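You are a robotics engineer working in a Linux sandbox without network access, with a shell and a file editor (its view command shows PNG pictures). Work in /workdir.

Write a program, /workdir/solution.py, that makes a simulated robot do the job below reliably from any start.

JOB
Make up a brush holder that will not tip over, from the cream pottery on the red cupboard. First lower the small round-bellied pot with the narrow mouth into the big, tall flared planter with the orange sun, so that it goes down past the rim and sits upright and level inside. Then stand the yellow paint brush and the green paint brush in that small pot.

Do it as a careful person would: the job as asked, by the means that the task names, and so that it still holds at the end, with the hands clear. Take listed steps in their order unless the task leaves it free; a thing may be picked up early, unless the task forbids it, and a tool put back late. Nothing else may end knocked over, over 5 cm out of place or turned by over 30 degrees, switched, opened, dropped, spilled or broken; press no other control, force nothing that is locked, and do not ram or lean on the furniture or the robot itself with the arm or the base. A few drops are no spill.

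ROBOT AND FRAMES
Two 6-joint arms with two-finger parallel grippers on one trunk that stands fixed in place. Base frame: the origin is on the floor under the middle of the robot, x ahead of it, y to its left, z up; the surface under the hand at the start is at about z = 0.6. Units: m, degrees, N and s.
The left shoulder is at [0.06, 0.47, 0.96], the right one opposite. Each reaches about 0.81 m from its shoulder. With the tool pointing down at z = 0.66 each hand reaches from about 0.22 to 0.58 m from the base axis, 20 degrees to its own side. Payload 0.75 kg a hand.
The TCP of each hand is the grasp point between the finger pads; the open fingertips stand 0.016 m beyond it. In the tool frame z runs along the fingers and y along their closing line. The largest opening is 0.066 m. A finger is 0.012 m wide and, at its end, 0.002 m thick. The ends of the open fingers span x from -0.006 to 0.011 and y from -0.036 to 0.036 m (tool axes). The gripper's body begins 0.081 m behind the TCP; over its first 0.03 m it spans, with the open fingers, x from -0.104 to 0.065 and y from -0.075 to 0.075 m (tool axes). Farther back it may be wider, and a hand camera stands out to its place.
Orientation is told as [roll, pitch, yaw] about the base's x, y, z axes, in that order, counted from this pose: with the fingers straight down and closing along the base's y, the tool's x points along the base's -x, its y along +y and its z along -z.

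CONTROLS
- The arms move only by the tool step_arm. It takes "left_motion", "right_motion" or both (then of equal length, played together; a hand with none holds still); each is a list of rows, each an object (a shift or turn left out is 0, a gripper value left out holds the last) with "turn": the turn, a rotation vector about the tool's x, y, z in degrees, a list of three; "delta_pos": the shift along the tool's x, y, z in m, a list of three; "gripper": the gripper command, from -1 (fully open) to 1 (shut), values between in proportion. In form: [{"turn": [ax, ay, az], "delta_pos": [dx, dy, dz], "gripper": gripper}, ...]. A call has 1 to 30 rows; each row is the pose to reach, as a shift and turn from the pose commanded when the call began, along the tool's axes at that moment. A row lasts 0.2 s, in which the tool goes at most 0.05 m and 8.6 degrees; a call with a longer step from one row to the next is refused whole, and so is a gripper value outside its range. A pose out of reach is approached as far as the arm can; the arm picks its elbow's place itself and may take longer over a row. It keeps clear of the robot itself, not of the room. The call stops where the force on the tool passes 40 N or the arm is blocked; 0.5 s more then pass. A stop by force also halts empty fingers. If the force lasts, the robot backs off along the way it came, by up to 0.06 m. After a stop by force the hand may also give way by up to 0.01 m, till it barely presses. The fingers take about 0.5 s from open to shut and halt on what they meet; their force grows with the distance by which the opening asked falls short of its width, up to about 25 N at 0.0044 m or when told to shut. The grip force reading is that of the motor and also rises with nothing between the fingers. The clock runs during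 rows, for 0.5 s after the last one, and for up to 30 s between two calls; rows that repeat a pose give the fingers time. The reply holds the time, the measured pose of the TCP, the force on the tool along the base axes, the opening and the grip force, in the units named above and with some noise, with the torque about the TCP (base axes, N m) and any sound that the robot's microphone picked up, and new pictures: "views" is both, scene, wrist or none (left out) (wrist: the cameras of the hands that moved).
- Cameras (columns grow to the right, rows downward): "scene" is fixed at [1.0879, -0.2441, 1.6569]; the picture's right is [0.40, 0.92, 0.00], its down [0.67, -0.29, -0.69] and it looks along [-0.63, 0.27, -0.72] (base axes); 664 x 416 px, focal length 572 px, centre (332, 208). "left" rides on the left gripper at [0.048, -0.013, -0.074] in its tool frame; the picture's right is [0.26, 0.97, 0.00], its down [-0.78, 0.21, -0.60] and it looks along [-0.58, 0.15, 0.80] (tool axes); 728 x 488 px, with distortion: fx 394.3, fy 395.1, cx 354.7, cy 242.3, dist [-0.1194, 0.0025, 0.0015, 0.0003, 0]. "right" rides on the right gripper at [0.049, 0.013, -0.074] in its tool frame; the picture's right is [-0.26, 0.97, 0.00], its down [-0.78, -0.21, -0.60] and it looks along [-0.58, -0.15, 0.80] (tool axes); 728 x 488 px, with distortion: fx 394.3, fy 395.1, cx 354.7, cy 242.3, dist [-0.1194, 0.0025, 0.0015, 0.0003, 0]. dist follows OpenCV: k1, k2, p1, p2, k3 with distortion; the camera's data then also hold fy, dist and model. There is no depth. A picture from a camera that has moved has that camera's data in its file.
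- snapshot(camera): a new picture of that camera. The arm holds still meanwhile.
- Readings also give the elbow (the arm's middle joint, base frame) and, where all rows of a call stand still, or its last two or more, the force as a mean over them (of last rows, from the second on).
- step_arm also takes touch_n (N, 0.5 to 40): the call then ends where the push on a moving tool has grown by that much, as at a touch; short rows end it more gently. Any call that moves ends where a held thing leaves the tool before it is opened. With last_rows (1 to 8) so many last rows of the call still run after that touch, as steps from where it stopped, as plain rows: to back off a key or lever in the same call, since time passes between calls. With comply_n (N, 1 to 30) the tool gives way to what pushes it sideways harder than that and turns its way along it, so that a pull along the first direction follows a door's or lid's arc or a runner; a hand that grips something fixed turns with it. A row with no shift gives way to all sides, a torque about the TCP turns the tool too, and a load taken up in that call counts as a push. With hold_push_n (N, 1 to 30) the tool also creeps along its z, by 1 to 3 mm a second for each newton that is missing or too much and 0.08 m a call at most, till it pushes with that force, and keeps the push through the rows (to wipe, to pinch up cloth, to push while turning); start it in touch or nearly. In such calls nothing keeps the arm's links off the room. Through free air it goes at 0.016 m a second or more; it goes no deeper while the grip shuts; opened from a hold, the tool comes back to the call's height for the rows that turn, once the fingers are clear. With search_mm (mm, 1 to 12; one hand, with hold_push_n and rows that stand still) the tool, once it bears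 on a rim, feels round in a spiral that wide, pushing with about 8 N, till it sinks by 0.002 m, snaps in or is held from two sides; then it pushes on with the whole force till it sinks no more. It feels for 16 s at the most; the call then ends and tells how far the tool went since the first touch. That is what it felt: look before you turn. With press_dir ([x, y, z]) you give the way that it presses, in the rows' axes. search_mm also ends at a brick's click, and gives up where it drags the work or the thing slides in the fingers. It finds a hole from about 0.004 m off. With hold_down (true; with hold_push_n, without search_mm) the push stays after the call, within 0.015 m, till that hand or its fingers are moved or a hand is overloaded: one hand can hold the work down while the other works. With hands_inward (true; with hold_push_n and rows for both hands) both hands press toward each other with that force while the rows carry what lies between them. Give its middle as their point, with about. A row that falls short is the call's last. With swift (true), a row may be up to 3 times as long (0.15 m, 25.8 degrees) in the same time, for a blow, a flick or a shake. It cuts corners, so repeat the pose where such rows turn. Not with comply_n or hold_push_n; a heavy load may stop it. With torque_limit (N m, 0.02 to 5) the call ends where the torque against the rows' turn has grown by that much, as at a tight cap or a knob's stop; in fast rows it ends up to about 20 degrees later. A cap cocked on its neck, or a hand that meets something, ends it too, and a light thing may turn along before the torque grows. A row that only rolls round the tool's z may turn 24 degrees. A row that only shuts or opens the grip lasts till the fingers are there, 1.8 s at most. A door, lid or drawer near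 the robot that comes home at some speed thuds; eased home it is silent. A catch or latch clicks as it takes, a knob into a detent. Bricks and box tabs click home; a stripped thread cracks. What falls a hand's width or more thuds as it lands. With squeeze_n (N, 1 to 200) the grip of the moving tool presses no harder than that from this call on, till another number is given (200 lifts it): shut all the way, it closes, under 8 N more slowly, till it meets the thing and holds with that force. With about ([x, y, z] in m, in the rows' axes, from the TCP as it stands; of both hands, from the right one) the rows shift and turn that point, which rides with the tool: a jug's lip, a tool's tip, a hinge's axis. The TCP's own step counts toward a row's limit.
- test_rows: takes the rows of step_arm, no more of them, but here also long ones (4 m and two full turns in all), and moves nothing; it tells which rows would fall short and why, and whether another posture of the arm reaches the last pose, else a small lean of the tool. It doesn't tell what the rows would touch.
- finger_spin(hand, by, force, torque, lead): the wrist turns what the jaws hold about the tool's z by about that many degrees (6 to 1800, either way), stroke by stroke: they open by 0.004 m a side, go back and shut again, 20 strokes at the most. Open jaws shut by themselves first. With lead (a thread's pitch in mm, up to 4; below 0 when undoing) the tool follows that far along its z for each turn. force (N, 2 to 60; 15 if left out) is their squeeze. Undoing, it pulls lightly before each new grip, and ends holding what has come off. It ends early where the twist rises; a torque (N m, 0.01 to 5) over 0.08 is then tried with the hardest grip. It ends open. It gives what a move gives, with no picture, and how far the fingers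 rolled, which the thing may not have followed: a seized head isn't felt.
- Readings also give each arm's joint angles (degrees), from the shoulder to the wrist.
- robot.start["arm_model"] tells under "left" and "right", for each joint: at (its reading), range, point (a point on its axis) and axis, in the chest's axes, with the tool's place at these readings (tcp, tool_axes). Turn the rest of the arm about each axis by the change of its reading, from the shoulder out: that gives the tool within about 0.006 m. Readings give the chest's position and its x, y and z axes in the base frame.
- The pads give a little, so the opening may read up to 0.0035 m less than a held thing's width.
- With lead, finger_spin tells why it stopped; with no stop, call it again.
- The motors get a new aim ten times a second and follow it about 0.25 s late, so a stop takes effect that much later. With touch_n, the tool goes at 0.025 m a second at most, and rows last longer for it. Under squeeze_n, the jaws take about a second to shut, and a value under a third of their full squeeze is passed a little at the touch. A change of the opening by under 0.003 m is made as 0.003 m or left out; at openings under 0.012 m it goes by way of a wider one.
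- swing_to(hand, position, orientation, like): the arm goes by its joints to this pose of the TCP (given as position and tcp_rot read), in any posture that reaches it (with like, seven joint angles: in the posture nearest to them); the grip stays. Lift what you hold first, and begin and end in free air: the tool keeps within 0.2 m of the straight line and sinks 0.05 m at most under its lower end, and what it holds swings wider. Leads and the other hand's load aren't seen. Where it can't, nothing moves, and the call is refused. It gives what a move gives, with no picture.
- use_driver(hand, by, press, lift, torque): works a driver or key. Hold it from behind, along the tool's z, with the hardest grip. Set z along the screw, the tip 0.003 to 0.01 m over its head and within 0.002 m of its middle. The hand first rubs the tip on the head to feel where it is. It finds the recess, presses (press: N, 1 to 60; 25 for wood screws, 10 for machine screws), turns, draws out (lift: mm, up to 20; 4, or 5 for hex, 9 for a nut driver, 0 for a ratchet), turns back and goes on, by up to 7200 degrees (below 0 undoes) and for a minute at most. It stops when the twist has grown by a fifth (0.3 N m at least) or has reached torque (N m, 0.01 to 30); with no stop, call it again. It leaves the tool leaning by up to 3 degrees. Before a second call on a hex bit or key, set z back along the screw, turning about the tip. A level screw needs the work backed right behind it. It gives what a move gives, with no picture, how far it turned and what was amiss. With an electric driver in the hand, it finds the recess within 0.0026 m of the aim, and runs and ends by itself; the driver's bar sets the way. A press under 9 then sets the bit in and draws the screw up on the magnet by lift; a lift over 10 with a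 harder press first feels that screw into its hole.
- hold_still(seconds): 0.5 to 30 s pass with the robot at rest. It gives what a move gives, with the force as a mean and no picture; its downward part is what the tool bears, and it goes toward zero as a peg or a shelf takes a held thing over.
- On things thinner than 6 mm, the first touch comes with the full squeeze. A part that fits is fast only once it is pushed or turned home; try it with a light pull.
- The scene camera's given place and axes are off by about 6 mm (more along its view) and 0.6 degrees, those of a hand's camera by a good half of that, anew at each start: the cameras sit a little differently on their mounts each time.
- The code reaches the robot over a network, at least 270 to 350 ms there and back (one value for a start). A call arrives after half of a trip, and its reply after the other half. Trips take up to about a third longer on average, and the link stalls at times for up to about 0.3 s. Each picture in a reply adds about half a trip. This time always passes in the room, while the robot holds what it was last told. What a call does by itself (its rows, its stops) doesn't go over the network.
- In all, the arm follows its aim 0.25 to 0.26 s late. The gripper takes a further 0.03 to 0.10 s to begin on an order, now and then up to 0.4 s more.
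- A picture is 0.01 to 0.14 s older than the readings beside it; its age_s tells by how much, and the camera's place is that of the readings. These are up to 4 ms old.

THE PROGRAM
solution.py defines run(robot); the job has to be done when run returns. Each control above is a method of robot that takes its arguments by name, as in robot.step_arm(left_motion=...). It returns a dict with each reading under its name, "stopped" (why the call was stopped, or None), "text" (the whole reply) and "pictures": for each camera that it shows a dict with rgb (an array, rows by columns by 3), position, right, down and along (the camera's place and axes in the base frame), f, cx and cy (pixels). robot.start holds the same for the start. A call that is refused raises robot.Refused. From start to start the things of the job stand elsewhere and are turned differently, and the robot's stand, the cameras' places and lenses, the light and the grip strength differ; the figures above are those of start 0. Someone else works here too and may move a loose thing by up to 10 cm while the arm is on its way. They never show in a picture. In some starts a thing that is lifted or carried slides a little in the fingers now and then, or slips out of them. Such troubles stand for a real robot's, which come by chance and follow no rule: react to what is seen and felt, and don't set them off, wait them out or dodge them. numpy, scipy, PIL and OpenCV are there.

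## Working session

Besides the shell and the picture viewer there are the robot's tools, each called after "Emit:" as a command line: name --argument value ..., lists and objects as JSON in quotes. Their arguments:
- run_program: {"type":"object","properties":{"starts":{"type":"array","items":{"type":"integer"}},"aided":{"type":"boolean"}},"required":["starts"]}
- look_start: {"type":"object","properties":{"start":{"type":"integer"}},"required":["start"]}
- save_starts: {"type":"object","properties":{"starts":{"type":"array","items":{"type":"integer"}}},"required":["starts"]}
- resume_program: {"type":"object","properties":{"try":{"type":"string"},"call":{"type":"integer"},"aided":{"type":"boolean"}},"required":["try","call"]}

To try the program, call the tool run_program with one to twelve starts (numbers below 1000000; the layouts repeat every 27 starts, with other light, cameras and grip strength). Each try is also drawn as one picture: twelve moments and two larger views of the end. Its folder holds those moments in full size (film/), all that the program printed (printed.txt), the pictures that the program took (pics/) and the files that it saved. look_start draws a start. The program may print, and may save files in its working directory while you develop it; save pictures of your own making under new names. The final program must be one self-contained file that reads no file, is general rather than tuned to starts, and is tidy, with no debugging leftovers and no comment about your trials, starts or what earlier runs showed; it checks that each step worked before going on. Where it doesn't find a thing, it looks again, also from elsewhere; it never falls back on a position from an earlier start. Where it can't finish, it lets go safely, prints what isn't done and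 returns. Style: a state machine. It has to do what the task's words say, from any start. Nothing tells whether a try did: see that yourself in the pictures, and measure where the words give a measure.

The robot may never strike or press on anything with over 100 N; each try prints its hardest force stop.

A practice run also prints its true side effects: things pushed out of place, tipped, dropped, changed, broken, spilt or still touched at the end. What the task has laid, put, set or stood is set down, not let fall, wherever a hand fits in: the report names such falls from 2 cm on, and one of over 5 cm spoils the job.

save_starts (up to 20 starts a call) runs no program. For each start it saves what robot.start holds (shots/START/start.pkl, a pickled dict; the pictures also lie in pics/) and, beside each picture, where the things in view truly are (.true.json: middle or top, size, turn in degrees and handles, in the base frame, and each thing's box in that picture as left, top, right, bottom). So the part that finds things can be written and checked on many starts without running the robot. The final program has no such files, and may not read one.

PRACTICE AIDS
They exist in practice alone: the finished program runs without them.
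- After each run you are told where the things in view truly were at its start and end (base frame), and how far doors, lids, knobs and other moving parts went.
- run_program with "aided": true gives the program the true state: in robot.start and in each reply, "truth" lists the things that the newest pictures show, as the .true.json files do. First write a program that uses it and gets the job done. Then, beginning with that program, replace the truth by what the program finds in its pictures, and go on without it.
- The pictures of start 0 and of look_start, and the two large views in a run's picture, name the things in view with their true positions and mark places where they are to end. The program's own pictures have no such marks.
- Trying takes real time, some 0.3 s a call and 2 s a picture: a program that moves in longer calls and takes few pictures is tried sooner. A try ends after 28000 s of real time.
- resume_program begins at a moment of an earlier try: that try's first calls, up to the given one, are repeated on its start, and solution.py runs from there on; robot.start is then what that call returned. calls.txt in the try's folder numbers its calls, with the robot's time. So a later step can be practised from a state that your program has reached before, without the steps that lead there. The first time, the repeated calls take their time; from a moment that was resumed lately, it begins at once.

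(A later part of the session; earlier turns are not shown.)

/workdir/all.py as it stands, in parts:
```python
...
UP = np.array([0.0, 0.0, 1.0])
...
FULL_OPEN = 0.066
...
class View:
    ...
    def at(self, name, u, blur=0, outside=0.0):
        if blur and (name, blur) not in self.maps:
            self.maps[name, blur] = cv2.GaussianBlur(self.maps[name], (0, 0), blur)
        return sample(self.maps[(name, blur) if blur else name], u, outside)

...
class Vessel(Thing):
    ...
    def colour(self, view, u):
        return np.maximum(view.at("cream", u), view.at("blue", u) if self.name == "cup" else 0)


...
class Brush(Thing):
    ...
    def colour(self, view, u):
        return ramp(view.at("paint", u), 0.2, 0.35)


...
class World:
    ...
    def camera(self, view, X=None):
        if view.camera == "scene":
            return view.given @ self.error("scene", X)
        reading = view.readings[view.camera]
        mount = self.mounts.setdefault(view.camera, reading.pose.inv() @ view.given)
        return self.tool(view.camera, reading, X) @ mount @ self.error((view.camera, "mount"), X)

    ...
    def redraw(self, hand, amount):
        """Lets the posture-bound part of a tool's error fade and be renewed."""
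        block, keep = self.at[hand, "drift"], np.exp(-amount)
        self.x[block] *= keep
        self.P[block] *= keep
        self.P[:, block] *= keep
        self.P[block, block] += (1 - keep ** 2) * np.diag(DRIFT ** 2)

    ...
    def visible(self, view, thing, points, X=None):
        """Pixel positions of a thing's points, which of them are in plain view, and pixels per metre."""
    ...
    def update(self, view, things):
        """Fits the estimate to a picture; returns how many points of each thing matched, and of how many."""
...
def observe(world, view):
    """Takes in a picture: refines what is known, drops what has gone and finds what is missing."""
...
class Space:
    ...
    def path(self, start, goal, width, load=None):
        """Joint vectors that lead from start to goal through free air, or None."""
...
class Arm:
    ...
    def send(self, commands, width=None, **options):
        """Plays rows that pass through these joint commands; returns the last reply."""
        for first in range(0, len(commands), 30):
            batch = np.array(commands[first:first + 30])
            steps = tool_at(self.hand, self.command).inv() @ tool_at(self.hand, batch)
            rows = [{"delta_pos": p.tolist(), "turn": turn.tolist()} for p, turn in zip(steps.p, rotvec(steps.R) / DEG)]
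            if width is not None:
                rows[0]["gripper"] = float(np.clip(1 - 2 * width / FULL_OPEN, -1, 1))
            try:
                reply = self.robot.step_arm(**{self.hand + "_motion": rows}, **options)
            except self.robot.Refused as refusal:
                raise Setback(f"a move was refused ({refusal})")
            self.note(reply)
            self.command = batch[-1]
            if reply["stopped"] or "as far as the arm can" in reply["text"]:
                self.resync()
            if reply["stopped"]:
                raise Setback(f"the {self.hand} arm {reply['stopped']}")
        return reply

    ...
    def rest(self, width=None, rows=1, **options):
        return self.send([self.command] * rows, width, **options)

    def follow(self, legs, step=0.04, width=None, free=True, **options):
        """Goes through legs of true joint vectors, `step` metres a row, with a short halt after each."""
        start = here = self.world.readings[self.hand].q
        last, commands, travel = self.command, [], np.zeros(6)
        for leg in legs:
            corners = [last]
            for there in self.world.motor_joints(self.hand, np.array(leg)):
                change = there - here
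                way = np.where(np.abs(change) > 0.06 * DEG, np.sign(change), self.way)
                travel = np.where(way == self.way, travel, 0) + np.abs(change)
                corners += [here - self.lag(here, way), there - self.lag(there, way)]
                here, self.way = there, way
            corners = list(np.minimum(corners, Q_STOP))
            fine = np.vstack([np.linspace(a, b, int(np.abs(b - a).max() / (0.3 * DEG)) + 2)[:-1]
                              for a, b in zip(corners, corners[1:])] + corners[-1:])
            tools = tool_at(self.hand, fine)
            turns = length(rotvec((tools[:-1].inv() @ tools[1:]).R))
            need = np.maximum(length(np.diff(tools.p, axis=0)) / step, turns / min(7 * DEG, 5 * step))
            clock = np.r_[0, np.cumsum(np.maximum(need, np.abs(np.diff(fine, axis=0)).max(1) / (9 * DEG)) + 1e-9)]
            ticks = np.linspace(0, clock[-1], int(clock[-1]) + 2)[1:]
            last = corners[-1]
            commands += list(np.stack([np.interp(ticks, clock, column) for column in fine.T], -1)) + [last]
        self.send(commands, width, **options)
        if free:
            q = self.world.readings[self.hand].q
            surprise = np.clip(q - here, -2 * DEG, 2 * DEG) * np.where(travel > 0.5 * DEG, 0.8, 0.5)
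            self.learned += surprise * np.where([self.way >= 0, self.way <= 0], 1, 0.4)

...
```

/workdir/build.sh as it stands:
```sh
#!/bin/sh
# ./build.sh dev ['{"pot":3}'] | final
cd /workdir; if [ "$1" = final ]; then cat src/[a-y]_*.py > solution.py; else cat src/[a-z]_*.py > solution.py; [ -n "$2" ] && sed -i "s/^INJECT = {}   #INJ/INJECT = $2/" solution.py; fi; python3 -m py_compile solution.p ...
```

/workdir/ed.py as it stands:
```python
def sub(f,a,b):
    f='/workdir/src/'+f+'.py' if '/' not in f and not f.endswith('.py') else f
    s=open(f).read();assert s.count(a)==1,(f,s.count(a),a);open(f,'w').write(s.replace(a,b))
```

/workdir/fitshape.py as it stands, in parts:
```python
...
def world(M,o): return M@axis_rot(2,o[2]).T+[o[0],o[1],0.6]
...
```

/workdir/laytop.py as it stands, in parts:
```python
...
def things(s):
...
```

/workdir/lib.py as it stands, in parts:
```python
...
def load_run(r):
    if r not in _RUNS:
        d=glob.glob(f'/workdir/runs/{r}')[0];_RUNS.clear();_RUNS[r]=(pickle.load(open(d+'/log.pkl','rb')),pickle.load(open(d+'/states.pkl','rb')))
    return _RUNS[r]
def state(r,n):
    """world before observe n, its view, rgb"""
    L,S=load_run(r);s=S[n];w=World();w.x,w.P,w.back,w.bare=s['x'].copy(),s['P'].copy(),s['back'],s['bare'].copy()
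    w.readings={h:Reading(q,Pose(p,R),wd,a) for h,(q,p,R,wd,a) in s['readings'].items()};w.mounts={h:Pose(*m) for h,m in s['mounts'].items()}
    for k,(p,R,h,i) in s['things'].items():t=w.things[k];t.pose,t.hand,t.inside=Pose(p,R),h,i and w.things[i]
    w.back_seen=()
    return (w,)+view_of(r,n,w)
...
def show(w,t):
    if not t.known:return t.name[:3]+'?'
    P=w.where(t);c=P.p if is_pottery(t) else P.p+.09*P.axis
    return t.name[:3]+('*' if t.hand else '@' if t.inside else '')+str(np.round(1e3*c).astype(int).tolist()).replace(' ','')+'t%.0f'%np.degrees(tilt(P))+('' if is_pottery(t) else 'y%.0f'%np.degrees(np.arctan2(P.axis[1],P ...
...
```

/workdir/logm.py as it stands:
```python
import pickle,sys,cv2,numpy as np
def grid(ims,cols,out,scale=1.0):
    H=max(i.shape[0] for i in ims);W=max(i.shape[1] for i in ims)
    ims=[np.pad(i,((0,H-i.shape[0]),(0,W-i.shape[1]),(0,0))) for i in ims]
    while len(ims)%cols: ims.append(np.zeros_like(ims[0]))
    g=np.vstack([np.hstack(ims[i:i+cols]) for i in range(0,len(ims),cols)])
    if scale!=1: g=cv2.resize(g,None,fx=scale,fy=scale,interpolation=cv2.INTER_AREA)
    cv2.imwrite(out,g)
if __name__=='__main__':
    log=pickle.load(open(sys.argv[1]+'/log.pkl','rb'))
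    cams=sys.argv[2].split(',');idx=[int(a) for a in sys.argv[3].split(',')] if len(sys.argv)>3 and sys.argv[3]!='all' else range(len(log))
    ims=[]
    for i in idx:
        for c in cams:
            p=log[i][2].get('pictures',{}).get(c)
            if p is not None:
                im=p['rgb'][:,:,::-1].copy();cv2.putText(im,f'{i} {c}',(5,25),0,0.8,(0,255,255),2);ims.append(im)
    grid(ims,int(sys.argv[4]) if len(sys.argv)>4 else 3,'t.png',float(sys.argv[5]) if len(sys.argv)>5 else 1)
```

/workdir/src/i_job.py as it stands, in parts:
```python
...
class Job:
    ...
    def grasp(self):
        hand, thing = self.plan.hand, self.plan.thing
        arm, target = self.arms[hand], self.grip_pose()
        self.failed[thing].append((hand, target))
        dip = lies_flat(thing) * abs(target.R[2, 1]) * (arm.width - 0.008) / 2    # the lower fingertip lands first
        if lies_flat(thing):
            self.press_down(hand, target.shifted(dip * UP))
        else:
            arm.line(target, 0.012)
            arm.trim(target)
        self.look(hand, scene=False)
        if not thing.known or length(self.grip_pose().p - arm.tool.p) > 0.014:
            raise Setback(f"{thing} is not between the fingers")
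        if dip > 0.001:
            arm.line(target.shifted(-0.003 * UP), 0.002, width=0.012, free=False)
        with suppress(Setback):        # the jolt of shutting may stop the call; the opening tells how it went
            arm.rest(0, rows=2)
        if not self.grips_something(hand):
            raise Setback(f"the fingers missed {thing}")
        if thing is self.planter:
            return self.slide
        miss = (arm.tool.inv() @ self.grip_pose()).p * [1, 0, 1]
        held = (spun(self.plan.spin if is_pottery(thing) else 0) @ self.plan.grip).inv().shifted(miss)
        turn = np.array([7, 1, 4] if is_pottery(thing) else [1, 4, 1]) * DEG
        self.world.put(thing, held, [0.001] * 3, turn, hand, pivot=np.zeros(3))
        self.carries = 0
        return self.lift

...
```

View /workdir/t.png

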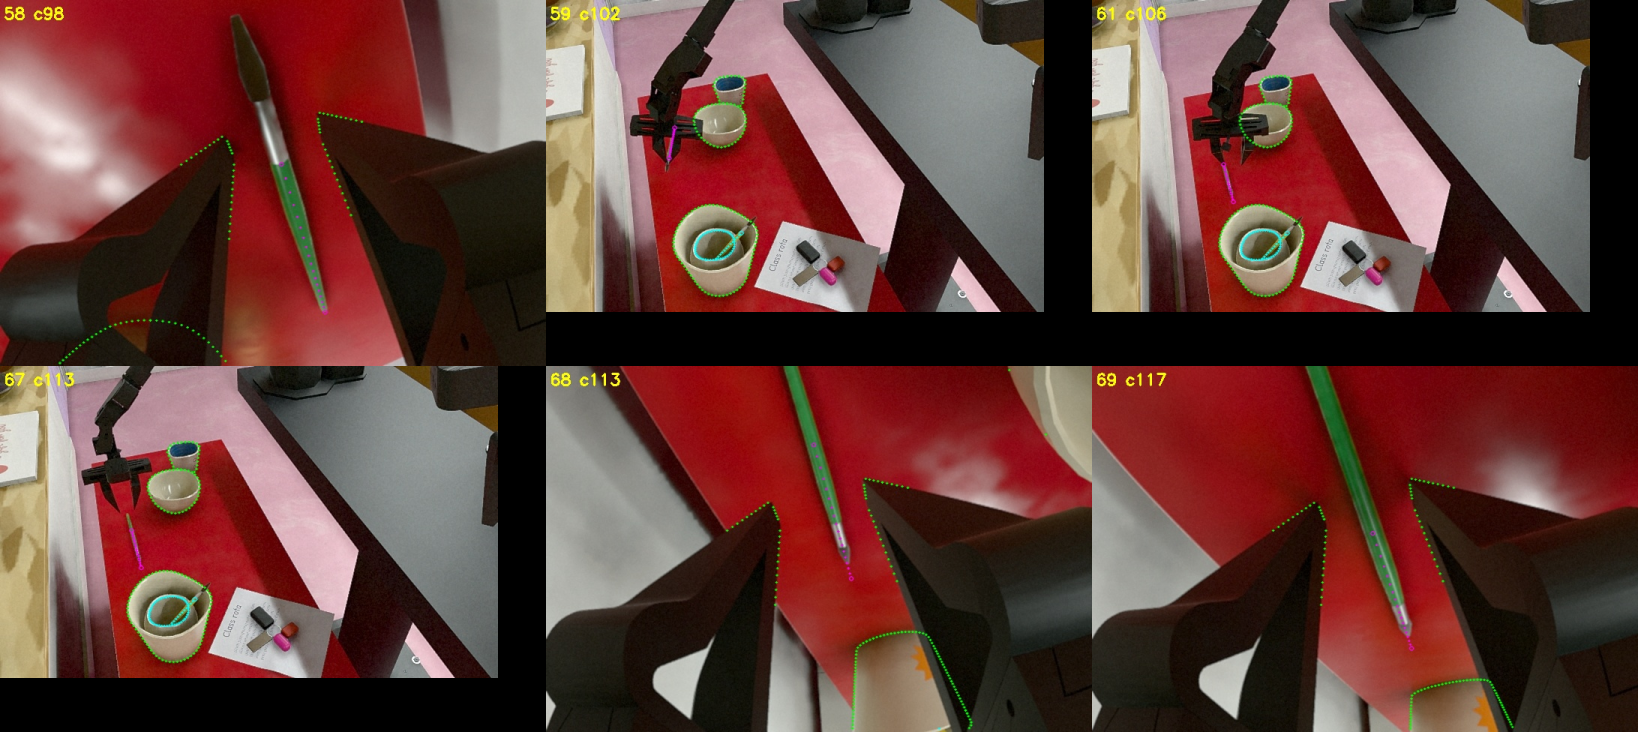

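```bash
cd /workdir; cat > t_head.py <<'E'
from lib import *
import os
part=int(sys.argv[1])
runs=[os.path.basename(os.path.dirname(f)) for f in sorted(glob.glob('runs/02[56]*/states.pkl'))][part::2]
for r in runs:
    L,S=load_run(r)
    for n in range(3,len(S)):
        w,v,rgb=state(r,n)
        ts=[t for t in w.things.values() if t.known and t.on_top and isinstance(t,Brush)]
        if not ts: continue
        if v.camera!='scene':
            w.redraw(v.camera,.1);w.update(v,[t for t in w.things.values() if t.known])
        for t in ts:
            u,ok,_=w.visible(v,t,np.linspace(.138,.174,7)[:,None]*UP)
            u2,ok2,_=w.visible(v,t,np.linspace(.06,.12,7)[:,None]*UP)
            print(r,n,v.camera[0],t.name,'%.2f %.2f %.2f %.2f'%((ok*t.colour(v,u)).mean(),(ok*v.at('vivid',u)).mean(),(ok2*v.at('vivid',u2)).mean(),(ok*t.colour(v,u))[:3].mean()),flush=True)
E
(timeout 550 python3 t_head.py 0 > o0.txt 2>&1 &) ; timeout 550 python3 t_head.py 1 > o1.txt 2>&1; sleep 20; cat o0.txt o1.txt | wc -l; cat o0.txt o1.txt | sort -k8 -n -r | head -30; echo;  cat o0.txt o1.txt | sort -k5 -n -r | head -20
```

```text
1892
026_start317 69 r green 1.00 0.64 0.55 1.00
026_start317 68 r green 0.71 0.46 0.55 1.00
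026_start317 67 s green 1.00 0.58 0.55 1.00
026_start317 66 r green 1.00 0.61 0.49 1.00
026_start317 65 s green 1.00 0.59 0.54 1.00
026_start317 64 r green 1.00 0.62 0.50 1.00
026_start317 63 s green 1.00 0.58 0.54 1.00
026_start317 62 r green 1.00 0.65 0.57 1.00
026_start320 17 r yellow 0.58 0.24 0.64 0.58
026_start317 14 r yellow 0.48 0.23 0.43 0.58
025_start311 7 l yellow 0.50 0.24 0.03 0.56
026_start322 14 r green 0.44 0.24 0.17 0.51
026_start322 18 r green 0.51 0.25 0.18 0.50
026_start320 43 r green 0.43 0.19 0.15 0.49
025_start305 52 l yellow 0.39 0.20 0.57 0.40
026_start317 16 r yellow 0.19 0.22 0.66 0.39
026_start316 7 l yellow 0.45 0.25 0.04 0.38
026_start322 39 r yellow 0.34 0.22 0.17 0.37
025_start305 50 l yellow 0.27 0.19 0.15 0.37
026_start323 14 l green 0.35 0.22 0.08 0.33
026_start319 48 s green 0.43 0.40 0.40 0.33
026_start319 25 s yellow 0.14 0.22 0.73 0.33
025_start311 30 r green 0.71 0.52 0.02 0.33
025_start307 40 r yellow 0.14 0.20 0.37 0.33
026_start317 17 r yellow 0.18 0.19 0.51 0.32
026_start315 10 l yellow 0.41 0.22 0.13 0.30
026_start318 5 r green 0.12 0.19 0.58 0.29
026_start316 14 l green 0.33 0.22 0.00 0.27
026_start322 16 r green 0.41 0.23 0.14 0.23
026_start315 17 l yellow 0.24 0.19 0.14 0.21

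026_start317 69 r green 1.00 0.64 0.55 1.00
026_start317 67 s green 1.00 0.58 0.55 1.00
026_start317 66 r green 1.00 0.61 0.49 1.00
026_start317 65 s green 1.00 0.59 0.54 1.00
026_start317 64 r green 1.00 0.62 0.50 1.00
026_start317 63 s green 1.00 0.58 0.54 1.00
026_start317 62 r green 1.00 0.65 0.57 1.00
026_start317 68 r green 0.71 0.46 0.55 1.00
025_start311 30 r green 0.71 0.52 0.02 0.33
026_start320 17 r yellow 0.58 0.24 0.64 0.58
026_start322 56 r green 0.57 0.32 0.68 0.00
026_start321 39 l green 0.57 0.26 0.48 0.00
026_start318 39 r green 0.57 0.27 0.57 0.00
026_start313 21 l yellow 0.57 0.25 0.81 0.00
025_start310 76 l green 0.57 0.26 0.65 0.00
025_start300 36 r green 0.57 0.23 0.63 0.00
026_start322 10 r green 0.56 0.31 0.69 0.00
026_start317 57 r green 0.55 0.25 0.62 0.00
026_start316 44 l green 0.55 0.23 0.64 0.00
025_start303 58 l green 0.55 0.25 0.66 0.00
```

```bash
cd /workdir; cat > /tmp/e.py <<'E'
import sys; sys.path.insert(0,'/workdir')
from ed import sub
sub('e_find','''def overshoot(world, view, brush):
    """How clearly a lying brush goes on beyond what is taken for the end of its handle."""
    points = np.array([(0, y, s) for y in (0, -0.01, 0.01) for s in np.linspace(-0.008, -0.022, 5)])
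    u, ok, _ = world.visible(view, brush, points)
    red, left, right = view.at("red", u).reshape(3, -1)
    return np.mean(ok[:5] * (1 - red) * (1 - view.at("dark", u[:5])) * left * right)
''','''def is_misread(world, view, brush):
    """Whether a lying brush goes on beyond what is taken for its handle's end, or has paint for a ferrule."""
    points = np.array([(0, y, s) for y in (0, -0.01, 0.01) for s in np.linspace(-0.008, -0.022, 5)])
    u, ok, _ = world.visible(view, brush, points)
    red, left, right = view.at("red", u).reshape(3, -1)
    overshoot = np.mean(ok[:5] * (1 - red) * (1 - view.at("dark", u[:5])) * left * right)
    u, ok, _ = world.visible(view, brush, np.linspace(0.138, 0.15, 3)[:, None] * UP)
    return overshoot > 0.7 or np.mean(ok * brush.colour(view, u)) > 0.85
''')
sub('e_find','''isinstance(thing, Brush) and overshoot(world, view, thing) > 0.7''','''isinstance(thing, Brush) and is_misread(world, view, thing)''')
E
python3 /tmp/e.py; cat > /tmp/a.py <<'E'
import sys; sys.path.insert(0,'/workdir')
from lib import *
for n in range(62,70):
    w,v,rgb=state('026_start317',n);observe(w,v);print(n,show(w,w.things['green']),v.matched.get('green'))
E
python3 /tmp/a.py; sed -n 76,83p runs/026_start316/calls.txt | cut -c1-200; sed -n 77,83p runs/026_start323/calls.txt | cut -c1-200
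cat > solution.py <<'E'
def run(robot):
    s=robot.start
    h='left' if abs(s['left_position'][2]-.62)<.03 else 'right'
    print(h,s[h+'_position'],s[h+'_contact_force'],s[h+'_grip_width'])
    rows=[{"gripper":g} for g in (.2,.4,.6,.75,1,1)]
    r=robot.step_arm(**{h+'_motion':rows})
    print(r['clock']-s['clock'],r['stopped'],r[h+'_position'],r[h+'_contact_force'],r[h+'_grip_width'],r[h+'_grip_force'])
E
```

```text
62 gre[544,-274,604]t90y92 [18 18]
63 gre[543,-275,604]t90y92 [18 18]
64 gre[543,-278,604]t90y92 [16 16]
65 gre[543,-275,604]t90y92 [18 18]
66 gre[543,-277,604]t90y92 [18 18]
67 gre[543,-274,604]t90y92 [18 18]
68 gre[544,-274,604]t90y92 [14 14]
69 gre[544,-273,604]t90y92 [16 16]
76 189.5 s step_arm
77 191.1 s step_arm
78 192.2 s step_arm
79 193.7 s step_arm
80 194.8 s swing_to
81 197.1 s step_arm
82 198.1 s step_arm
83 202.0 s step_arm
77 183.6 s step_arm
78 185.1 s step_arm
79 186.1 s step_arm
80 187.6 s step_arm
81 188.6 s swing_to
82 189.8 s step_arm
83 191.9 s step_arm
```

Emit:
resume_program --try "026_start316" --call 78

```text
start 316: the program ran to its end; ended at 196 s after 1 calls; force stops 0; side effects: class brush is still touched; picture: runs/027_start316/film.png
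truly, at the start (base frame, m): sun pinch pot middle [0.449, 0.085, 0.641], turned -53.0 degrees; sun planter top [0.365, 0.205, 0.607], turned -53.0 degrees; paint brush middle [0.373, -0.068, 0.604], turned 103.0 degrees; paint brush middle [0.491, 0.262, 0.604], turned -46.0 degrees; envelope pack middle [0.499, 0.389, 1.024], turned -45.0 degrees; striped mug middle [0.403, 0.53, 1.051], turned -45.0 degrees; voucher stand middle [0.554, 0.451, 1.105], turned -45.0 degrees; saucer middle [0.654, 0.287, 1.03], turned -53.0 degrees; cream bud vase middle [0.654, 0.287, 1.078], turned -53.0 degrees; glazed vase middle [0.29, 0.643, 1.086], turned 88.0 degrees; sun planter middle [0.365, 0.205, 0.657], turned -53.0 degrees; sun bowl middle [0.555, -0.019, 0.636], turned -65.0 degrees; key bunch middle [0.183, 0.234, 0.61], turned -25.0 degrees; rota sheet middle [0.174, 0.227, 0.601], its own corners [[0.06, 0.292, 0.601], [0.08, 0.134, 0.6], [0.289, 0.161, 0.605], [0.267, 0.32, 0.6]], 100% lying open; candle holder middle [0.736, 0.205, 1.039], turned -45.0 degrees; glazed pinch pot middle [0.205, 0.728, 1.051], turned -126.0 degrees
truly, at the end (base frame, m): sun pinch pot middle [0.368, 0.203, 0.648], turned -3.0 degrees; paint brush middle [0.397, 0.196, 0.689], turned -16.0 degrees; paint brush middle [0.353, 0.041, 0.604], turned -180.0 degrees; sun planter middle [0.365, 0.205, 0.656], turned -53.0 degrees; key bunch middle [0.183, 0.234, 0.61], turned -25.0 degrees; rota sheet middle [0.174, 0.227, 0.601], its own corners [[0.06, 0.292, 0.601], [0.08, 0.134, 0.6], [0.289, 0.161, 0.605], [0.267, 0.32, 0.6]], 100% lying open; sun bowl middle [0.555, -0.019, 0.636], turned -65.0 degrees; red cupboard right door middle [0.382, -0.125, 0.342], turned to 0.0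 degrees (shut 0.0, open 110.0); doodled cup middle [0.623, -0.169, 0.635], turned -53.0 degrees
truly, parts that move: red cupboard right door turns from 0 (shut) to 110 (open) degrees: 0 at the start, 0 to 0 on the way, 0 at the end
left [0.2988, 0.0385, 0.6197] [-5.9, 9.8, 10.6] 0.0321
3.200000000000017 None [0.3007, 0.0369, 0.6199] [0.4, -0.6, 4.9] 0.0068 32.7
```

Emit:
resume_program --try "026_start323" --call 79

```text
start 323: the program ran to its end; ended at 189 s after 1 calls; force stops 0; side effects: class brush is still touched; picture: runs/028_start323/film.png
truly, at the start (base frame, m): sun pinch pot middle [0.449, 0.085, 0.641], turned -53.0 degrees; sun planter top [0.365, 0.205, 0.607], turned -53.0 degrees; paint brush middle [0.313, 0.002, 0.604], turned 136.0 degrees; paint brush middle [0.515, 0.228, 0.604], turned -57.0 degrees; envelope pack middle [0.499, 0.389, 1.024], turned -45.0 degrees; voucher stand middle [0.554, 0.451, 1.105], turned -45.0 degrees; saucer middle [0.654, 0.287, 1.03], turned -53.0 degrees; cream bud vase middle [0.654, 0.287, 1.078], turned -53.0 degrees; candle holder middle [0.736, 0.205, 1.039], turned -45.0 degrees; sun planter middle [0.365, 0.205, 0.657], turned -53.0 degrees; sun bowl middle [0.555, -0.019, 0.636], turned -65.0 degrees; key bunch middle [0.183, 0.234, 0.61], turned -25.0 degrees; card pack middle [0.817, 0.119, 1.059], turned -45.0 degrees; card holder middle [0.816, 0.119, 1.072], turned -45.0 degrees; rota sheet middle [0.174, 0.227, 0.601], its own corners [[0.06, 0.292, 0.601], [0.08, 0.134, 0.6], [0.289, 0.161, 0.605], [0.267, 0.32, 0.6]], 100% lying open
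truly, at the end (base frame, m): sun pinch pot middle [0.368, 0.204, 0.648], turned -22.0 degrees; sun planter top [0.365, 0.205, 0.607], turned -53.0 degrees; paint brush middle [0.341, 0.213, 0.69], turned 158.0 degrees; sun cup top [0.368, 0.204, 0.614], turned -22.0 degrees; paint brush middle [0.306, 0.027, 0.604], turned -60.0 degrees; sun bowl middle [0.555, -0.019, 0.636], turned -65.0 degrees; sun planter middle [0.365, 0.205, 0.656], turned -53.0 degrees; striped mug middle [0.403, 0.53, 1.051], turned -45.0 degrees; envelope pack middle [0.499, 0.389, 1.024], turned -45.0 degrees; key bunch middle [0.183, 0.234, 0.61], turned -25.0 degrees; rota sheet middle [0.174, 0.227, 0.601], its own corners [[0.06, 0.292, 0.601], [0.08, 0.134, 0.6], [0.289, 0.161, 0.605], [0.267, 0.32, 0.6]], 100% lying open; red cupboard right door middle [0.382, -0.125, 0.342], turned to 0.0 degrees (shut 0.0, open 110.0); voucher stand middle [0.554, 0.451, 1.105], turned -45.0 degrees; doodled cup middle [0.623, -0.169, 0.635], turned -53.0 degrees; cream bud vase middle [0.654, 0.287, 1.078], turned -53.0 degrees; saucer middle [0.654, 0.287, 1.03], turned -53.0 degrees
truly, parts that move: red cupboard right door turns from 0 (shut) to 110 (open) degrees: 0 at the start, 0 to 0 on the way, 0 at the end
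right [0.3238, -0.0212, 0.6146] [-13.4, -17.2, 18.1] 0.033
2.4000000000000057 None [0.3248, -0.0188, 0.6146] [-5.9, -6.6, 11.5] 0.0069 27.8
```

Emit:
resume_program --try "025_start307" --call 39

```text
start 307: the program ran to its end; ended at 103 s after 1 calls; force stops 0; side effects: class brush is still touched; picture: runs/029_start307/film.png
truly, at the start (base frame, m): sun pinch pot middle [0.484, 0.05, 0.641], turned -53.0 degrees; sun planter top [0.382, 0.273, 0.607], turned 59.0 degrees; paint brush middle [0.443, -0.159, 0.604], turned 156.0 degrees; paint brush middle [0.546, 0.181, 0.604], turned -180.0 degrees; envelope pack middle [0.534, 0.354, 1.024], turned -45.0 degrees; striped mug middle [0.438, 0.495, 1.051], turned -45.0 degrees; voucher stand middle [0.589, 0.416, 1.105], turned -45.0 degrees; saucer middle [0.689, 0.252, 1.03], turned -53.0 degrees; cream bud vase middle [0.689, 0.252, 1.078], turned -53.0 degrees; sun planter middle [0.382, 0.273, 0.657], turned 59.0 degrees; glazed vase middle [0.325, 0.608, 1.086], turned 88.0 degrees; candle holder middle [0.771, 0.17, 1.039], turned -45.0 degrees; candle middle [0.771, 0.17, 1.135], turned -45.0 degrees; sun bowl middle [0.591, -0.054, 0.636], turned -65.0 degrees; key bunch middle [0.218, 0.198, 0.61], turned -25.0 degrees
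truly, at the end (base frame, m): sun pinch pot middle [0.386, 0.272, 0.648], turned 80.0 degrees; sun planter top [0.382, 0.273, 0.607], turned 59.0 degrees; paint brush middle [0.444, -0.159, 0.604], turned 157.0 degrees; sun cup top [0.386, 0.272, 0.614], turned 80.0 degrees; paint brush middle [0.546, 0.181, 0.604], turned -180.0 degrees; sun bowl middle [0.591, -0.054, 0.636], turned -65.0 degrees; striped mug middle [0.438, 0.495, 1.051], turned -45.0 degrees; glazed vase middle [0.325, 0.608, 1.086], turned 88.0 degrees; envelope pack middle [0.534, 0.354, 1.024], turned -45.0 degrees; voucher stand middle [0.589, 0.416, 1.105], turned -45.0 degrees; glazed pinch pot middle [0.24, 0.693, 1.051], turned -126.0 degrees; key bunch middle [0.218, 0.198, 0.61], turned -25.0 degrees; rota sheet middle [0.209, 0.192, 0.601], its own corners [[0.095, 0.257, 0.601], [0.116, 0.099, 0.6], [0.324, 0.126, 0.605], [0.303, 0.285, 0.6]], 100% lying open; sun planter middle [0.382, 0.273, 0.656], turned 59.0 degrees; cream bud vase middle [0.689, 0.252, 1.078], turned -53.0 degrees; saucer middle [0.689, 0.252, 1.03], turned -53.0 degrees
truly, parts that move: red cupboard right door turns from 0 (shut) to 110 (open) degrees: 0 at the start, 0 to 0 on the way, 0 at the end
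right [0.4183, -0.1522, 0.6162] [-12.2, -9.8, 10.3] 0.0318
2.799999999999997 None [0.4196, -0.1529, 0.6166] [-8.8, -8.0, 10.9] 0.0068 33.2
```

```bash
cd /workdir; cat > /tmp/e.py <<'E'
import sys; sys.path.insert(0,'/workdir')
from ed import sub
sub('i_job','''        with suppress(Setback):        # the jolt of shutting may stop the call; the opening tells how it went
            arm.rest(0, rows=2)
''','''        arm.shut()
''')
sub('h_arm','''        """Plays rows that pass through these joint commands; returns the last reply."""''','''        """Plays rows through these joint commands, with one opening or one for each row; returns the last reply."""''')
sub('h_arm','''            if width is not None:
                rows[0]["gripper"] = float(np.clip(1 - 2 * width / FULL_OPEN, -1, 1))
''','''            for row, gap in zip(rows, [] if width is None else np.atleast_1d(width)):
                row["gripper"] = float(np.clip(1 - 2 * gap / FULL_OPEN, -1, 1))
''')
sub('h_arm','''    def follow(self, legs''','''    def shut(self):
        """Closes the fingers in small steps, so that they do not jolt what they touch."""
        widths = np.r_[np.arange(self.width - 0.006, 0.007, -0.006), 0, 0]
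        self.rest(widths, rows=len(widths))

    def follow(self, legs''')
E
python3 /tmp/e.py; ./build.sh dev
```

```text
2519 solution.py
```

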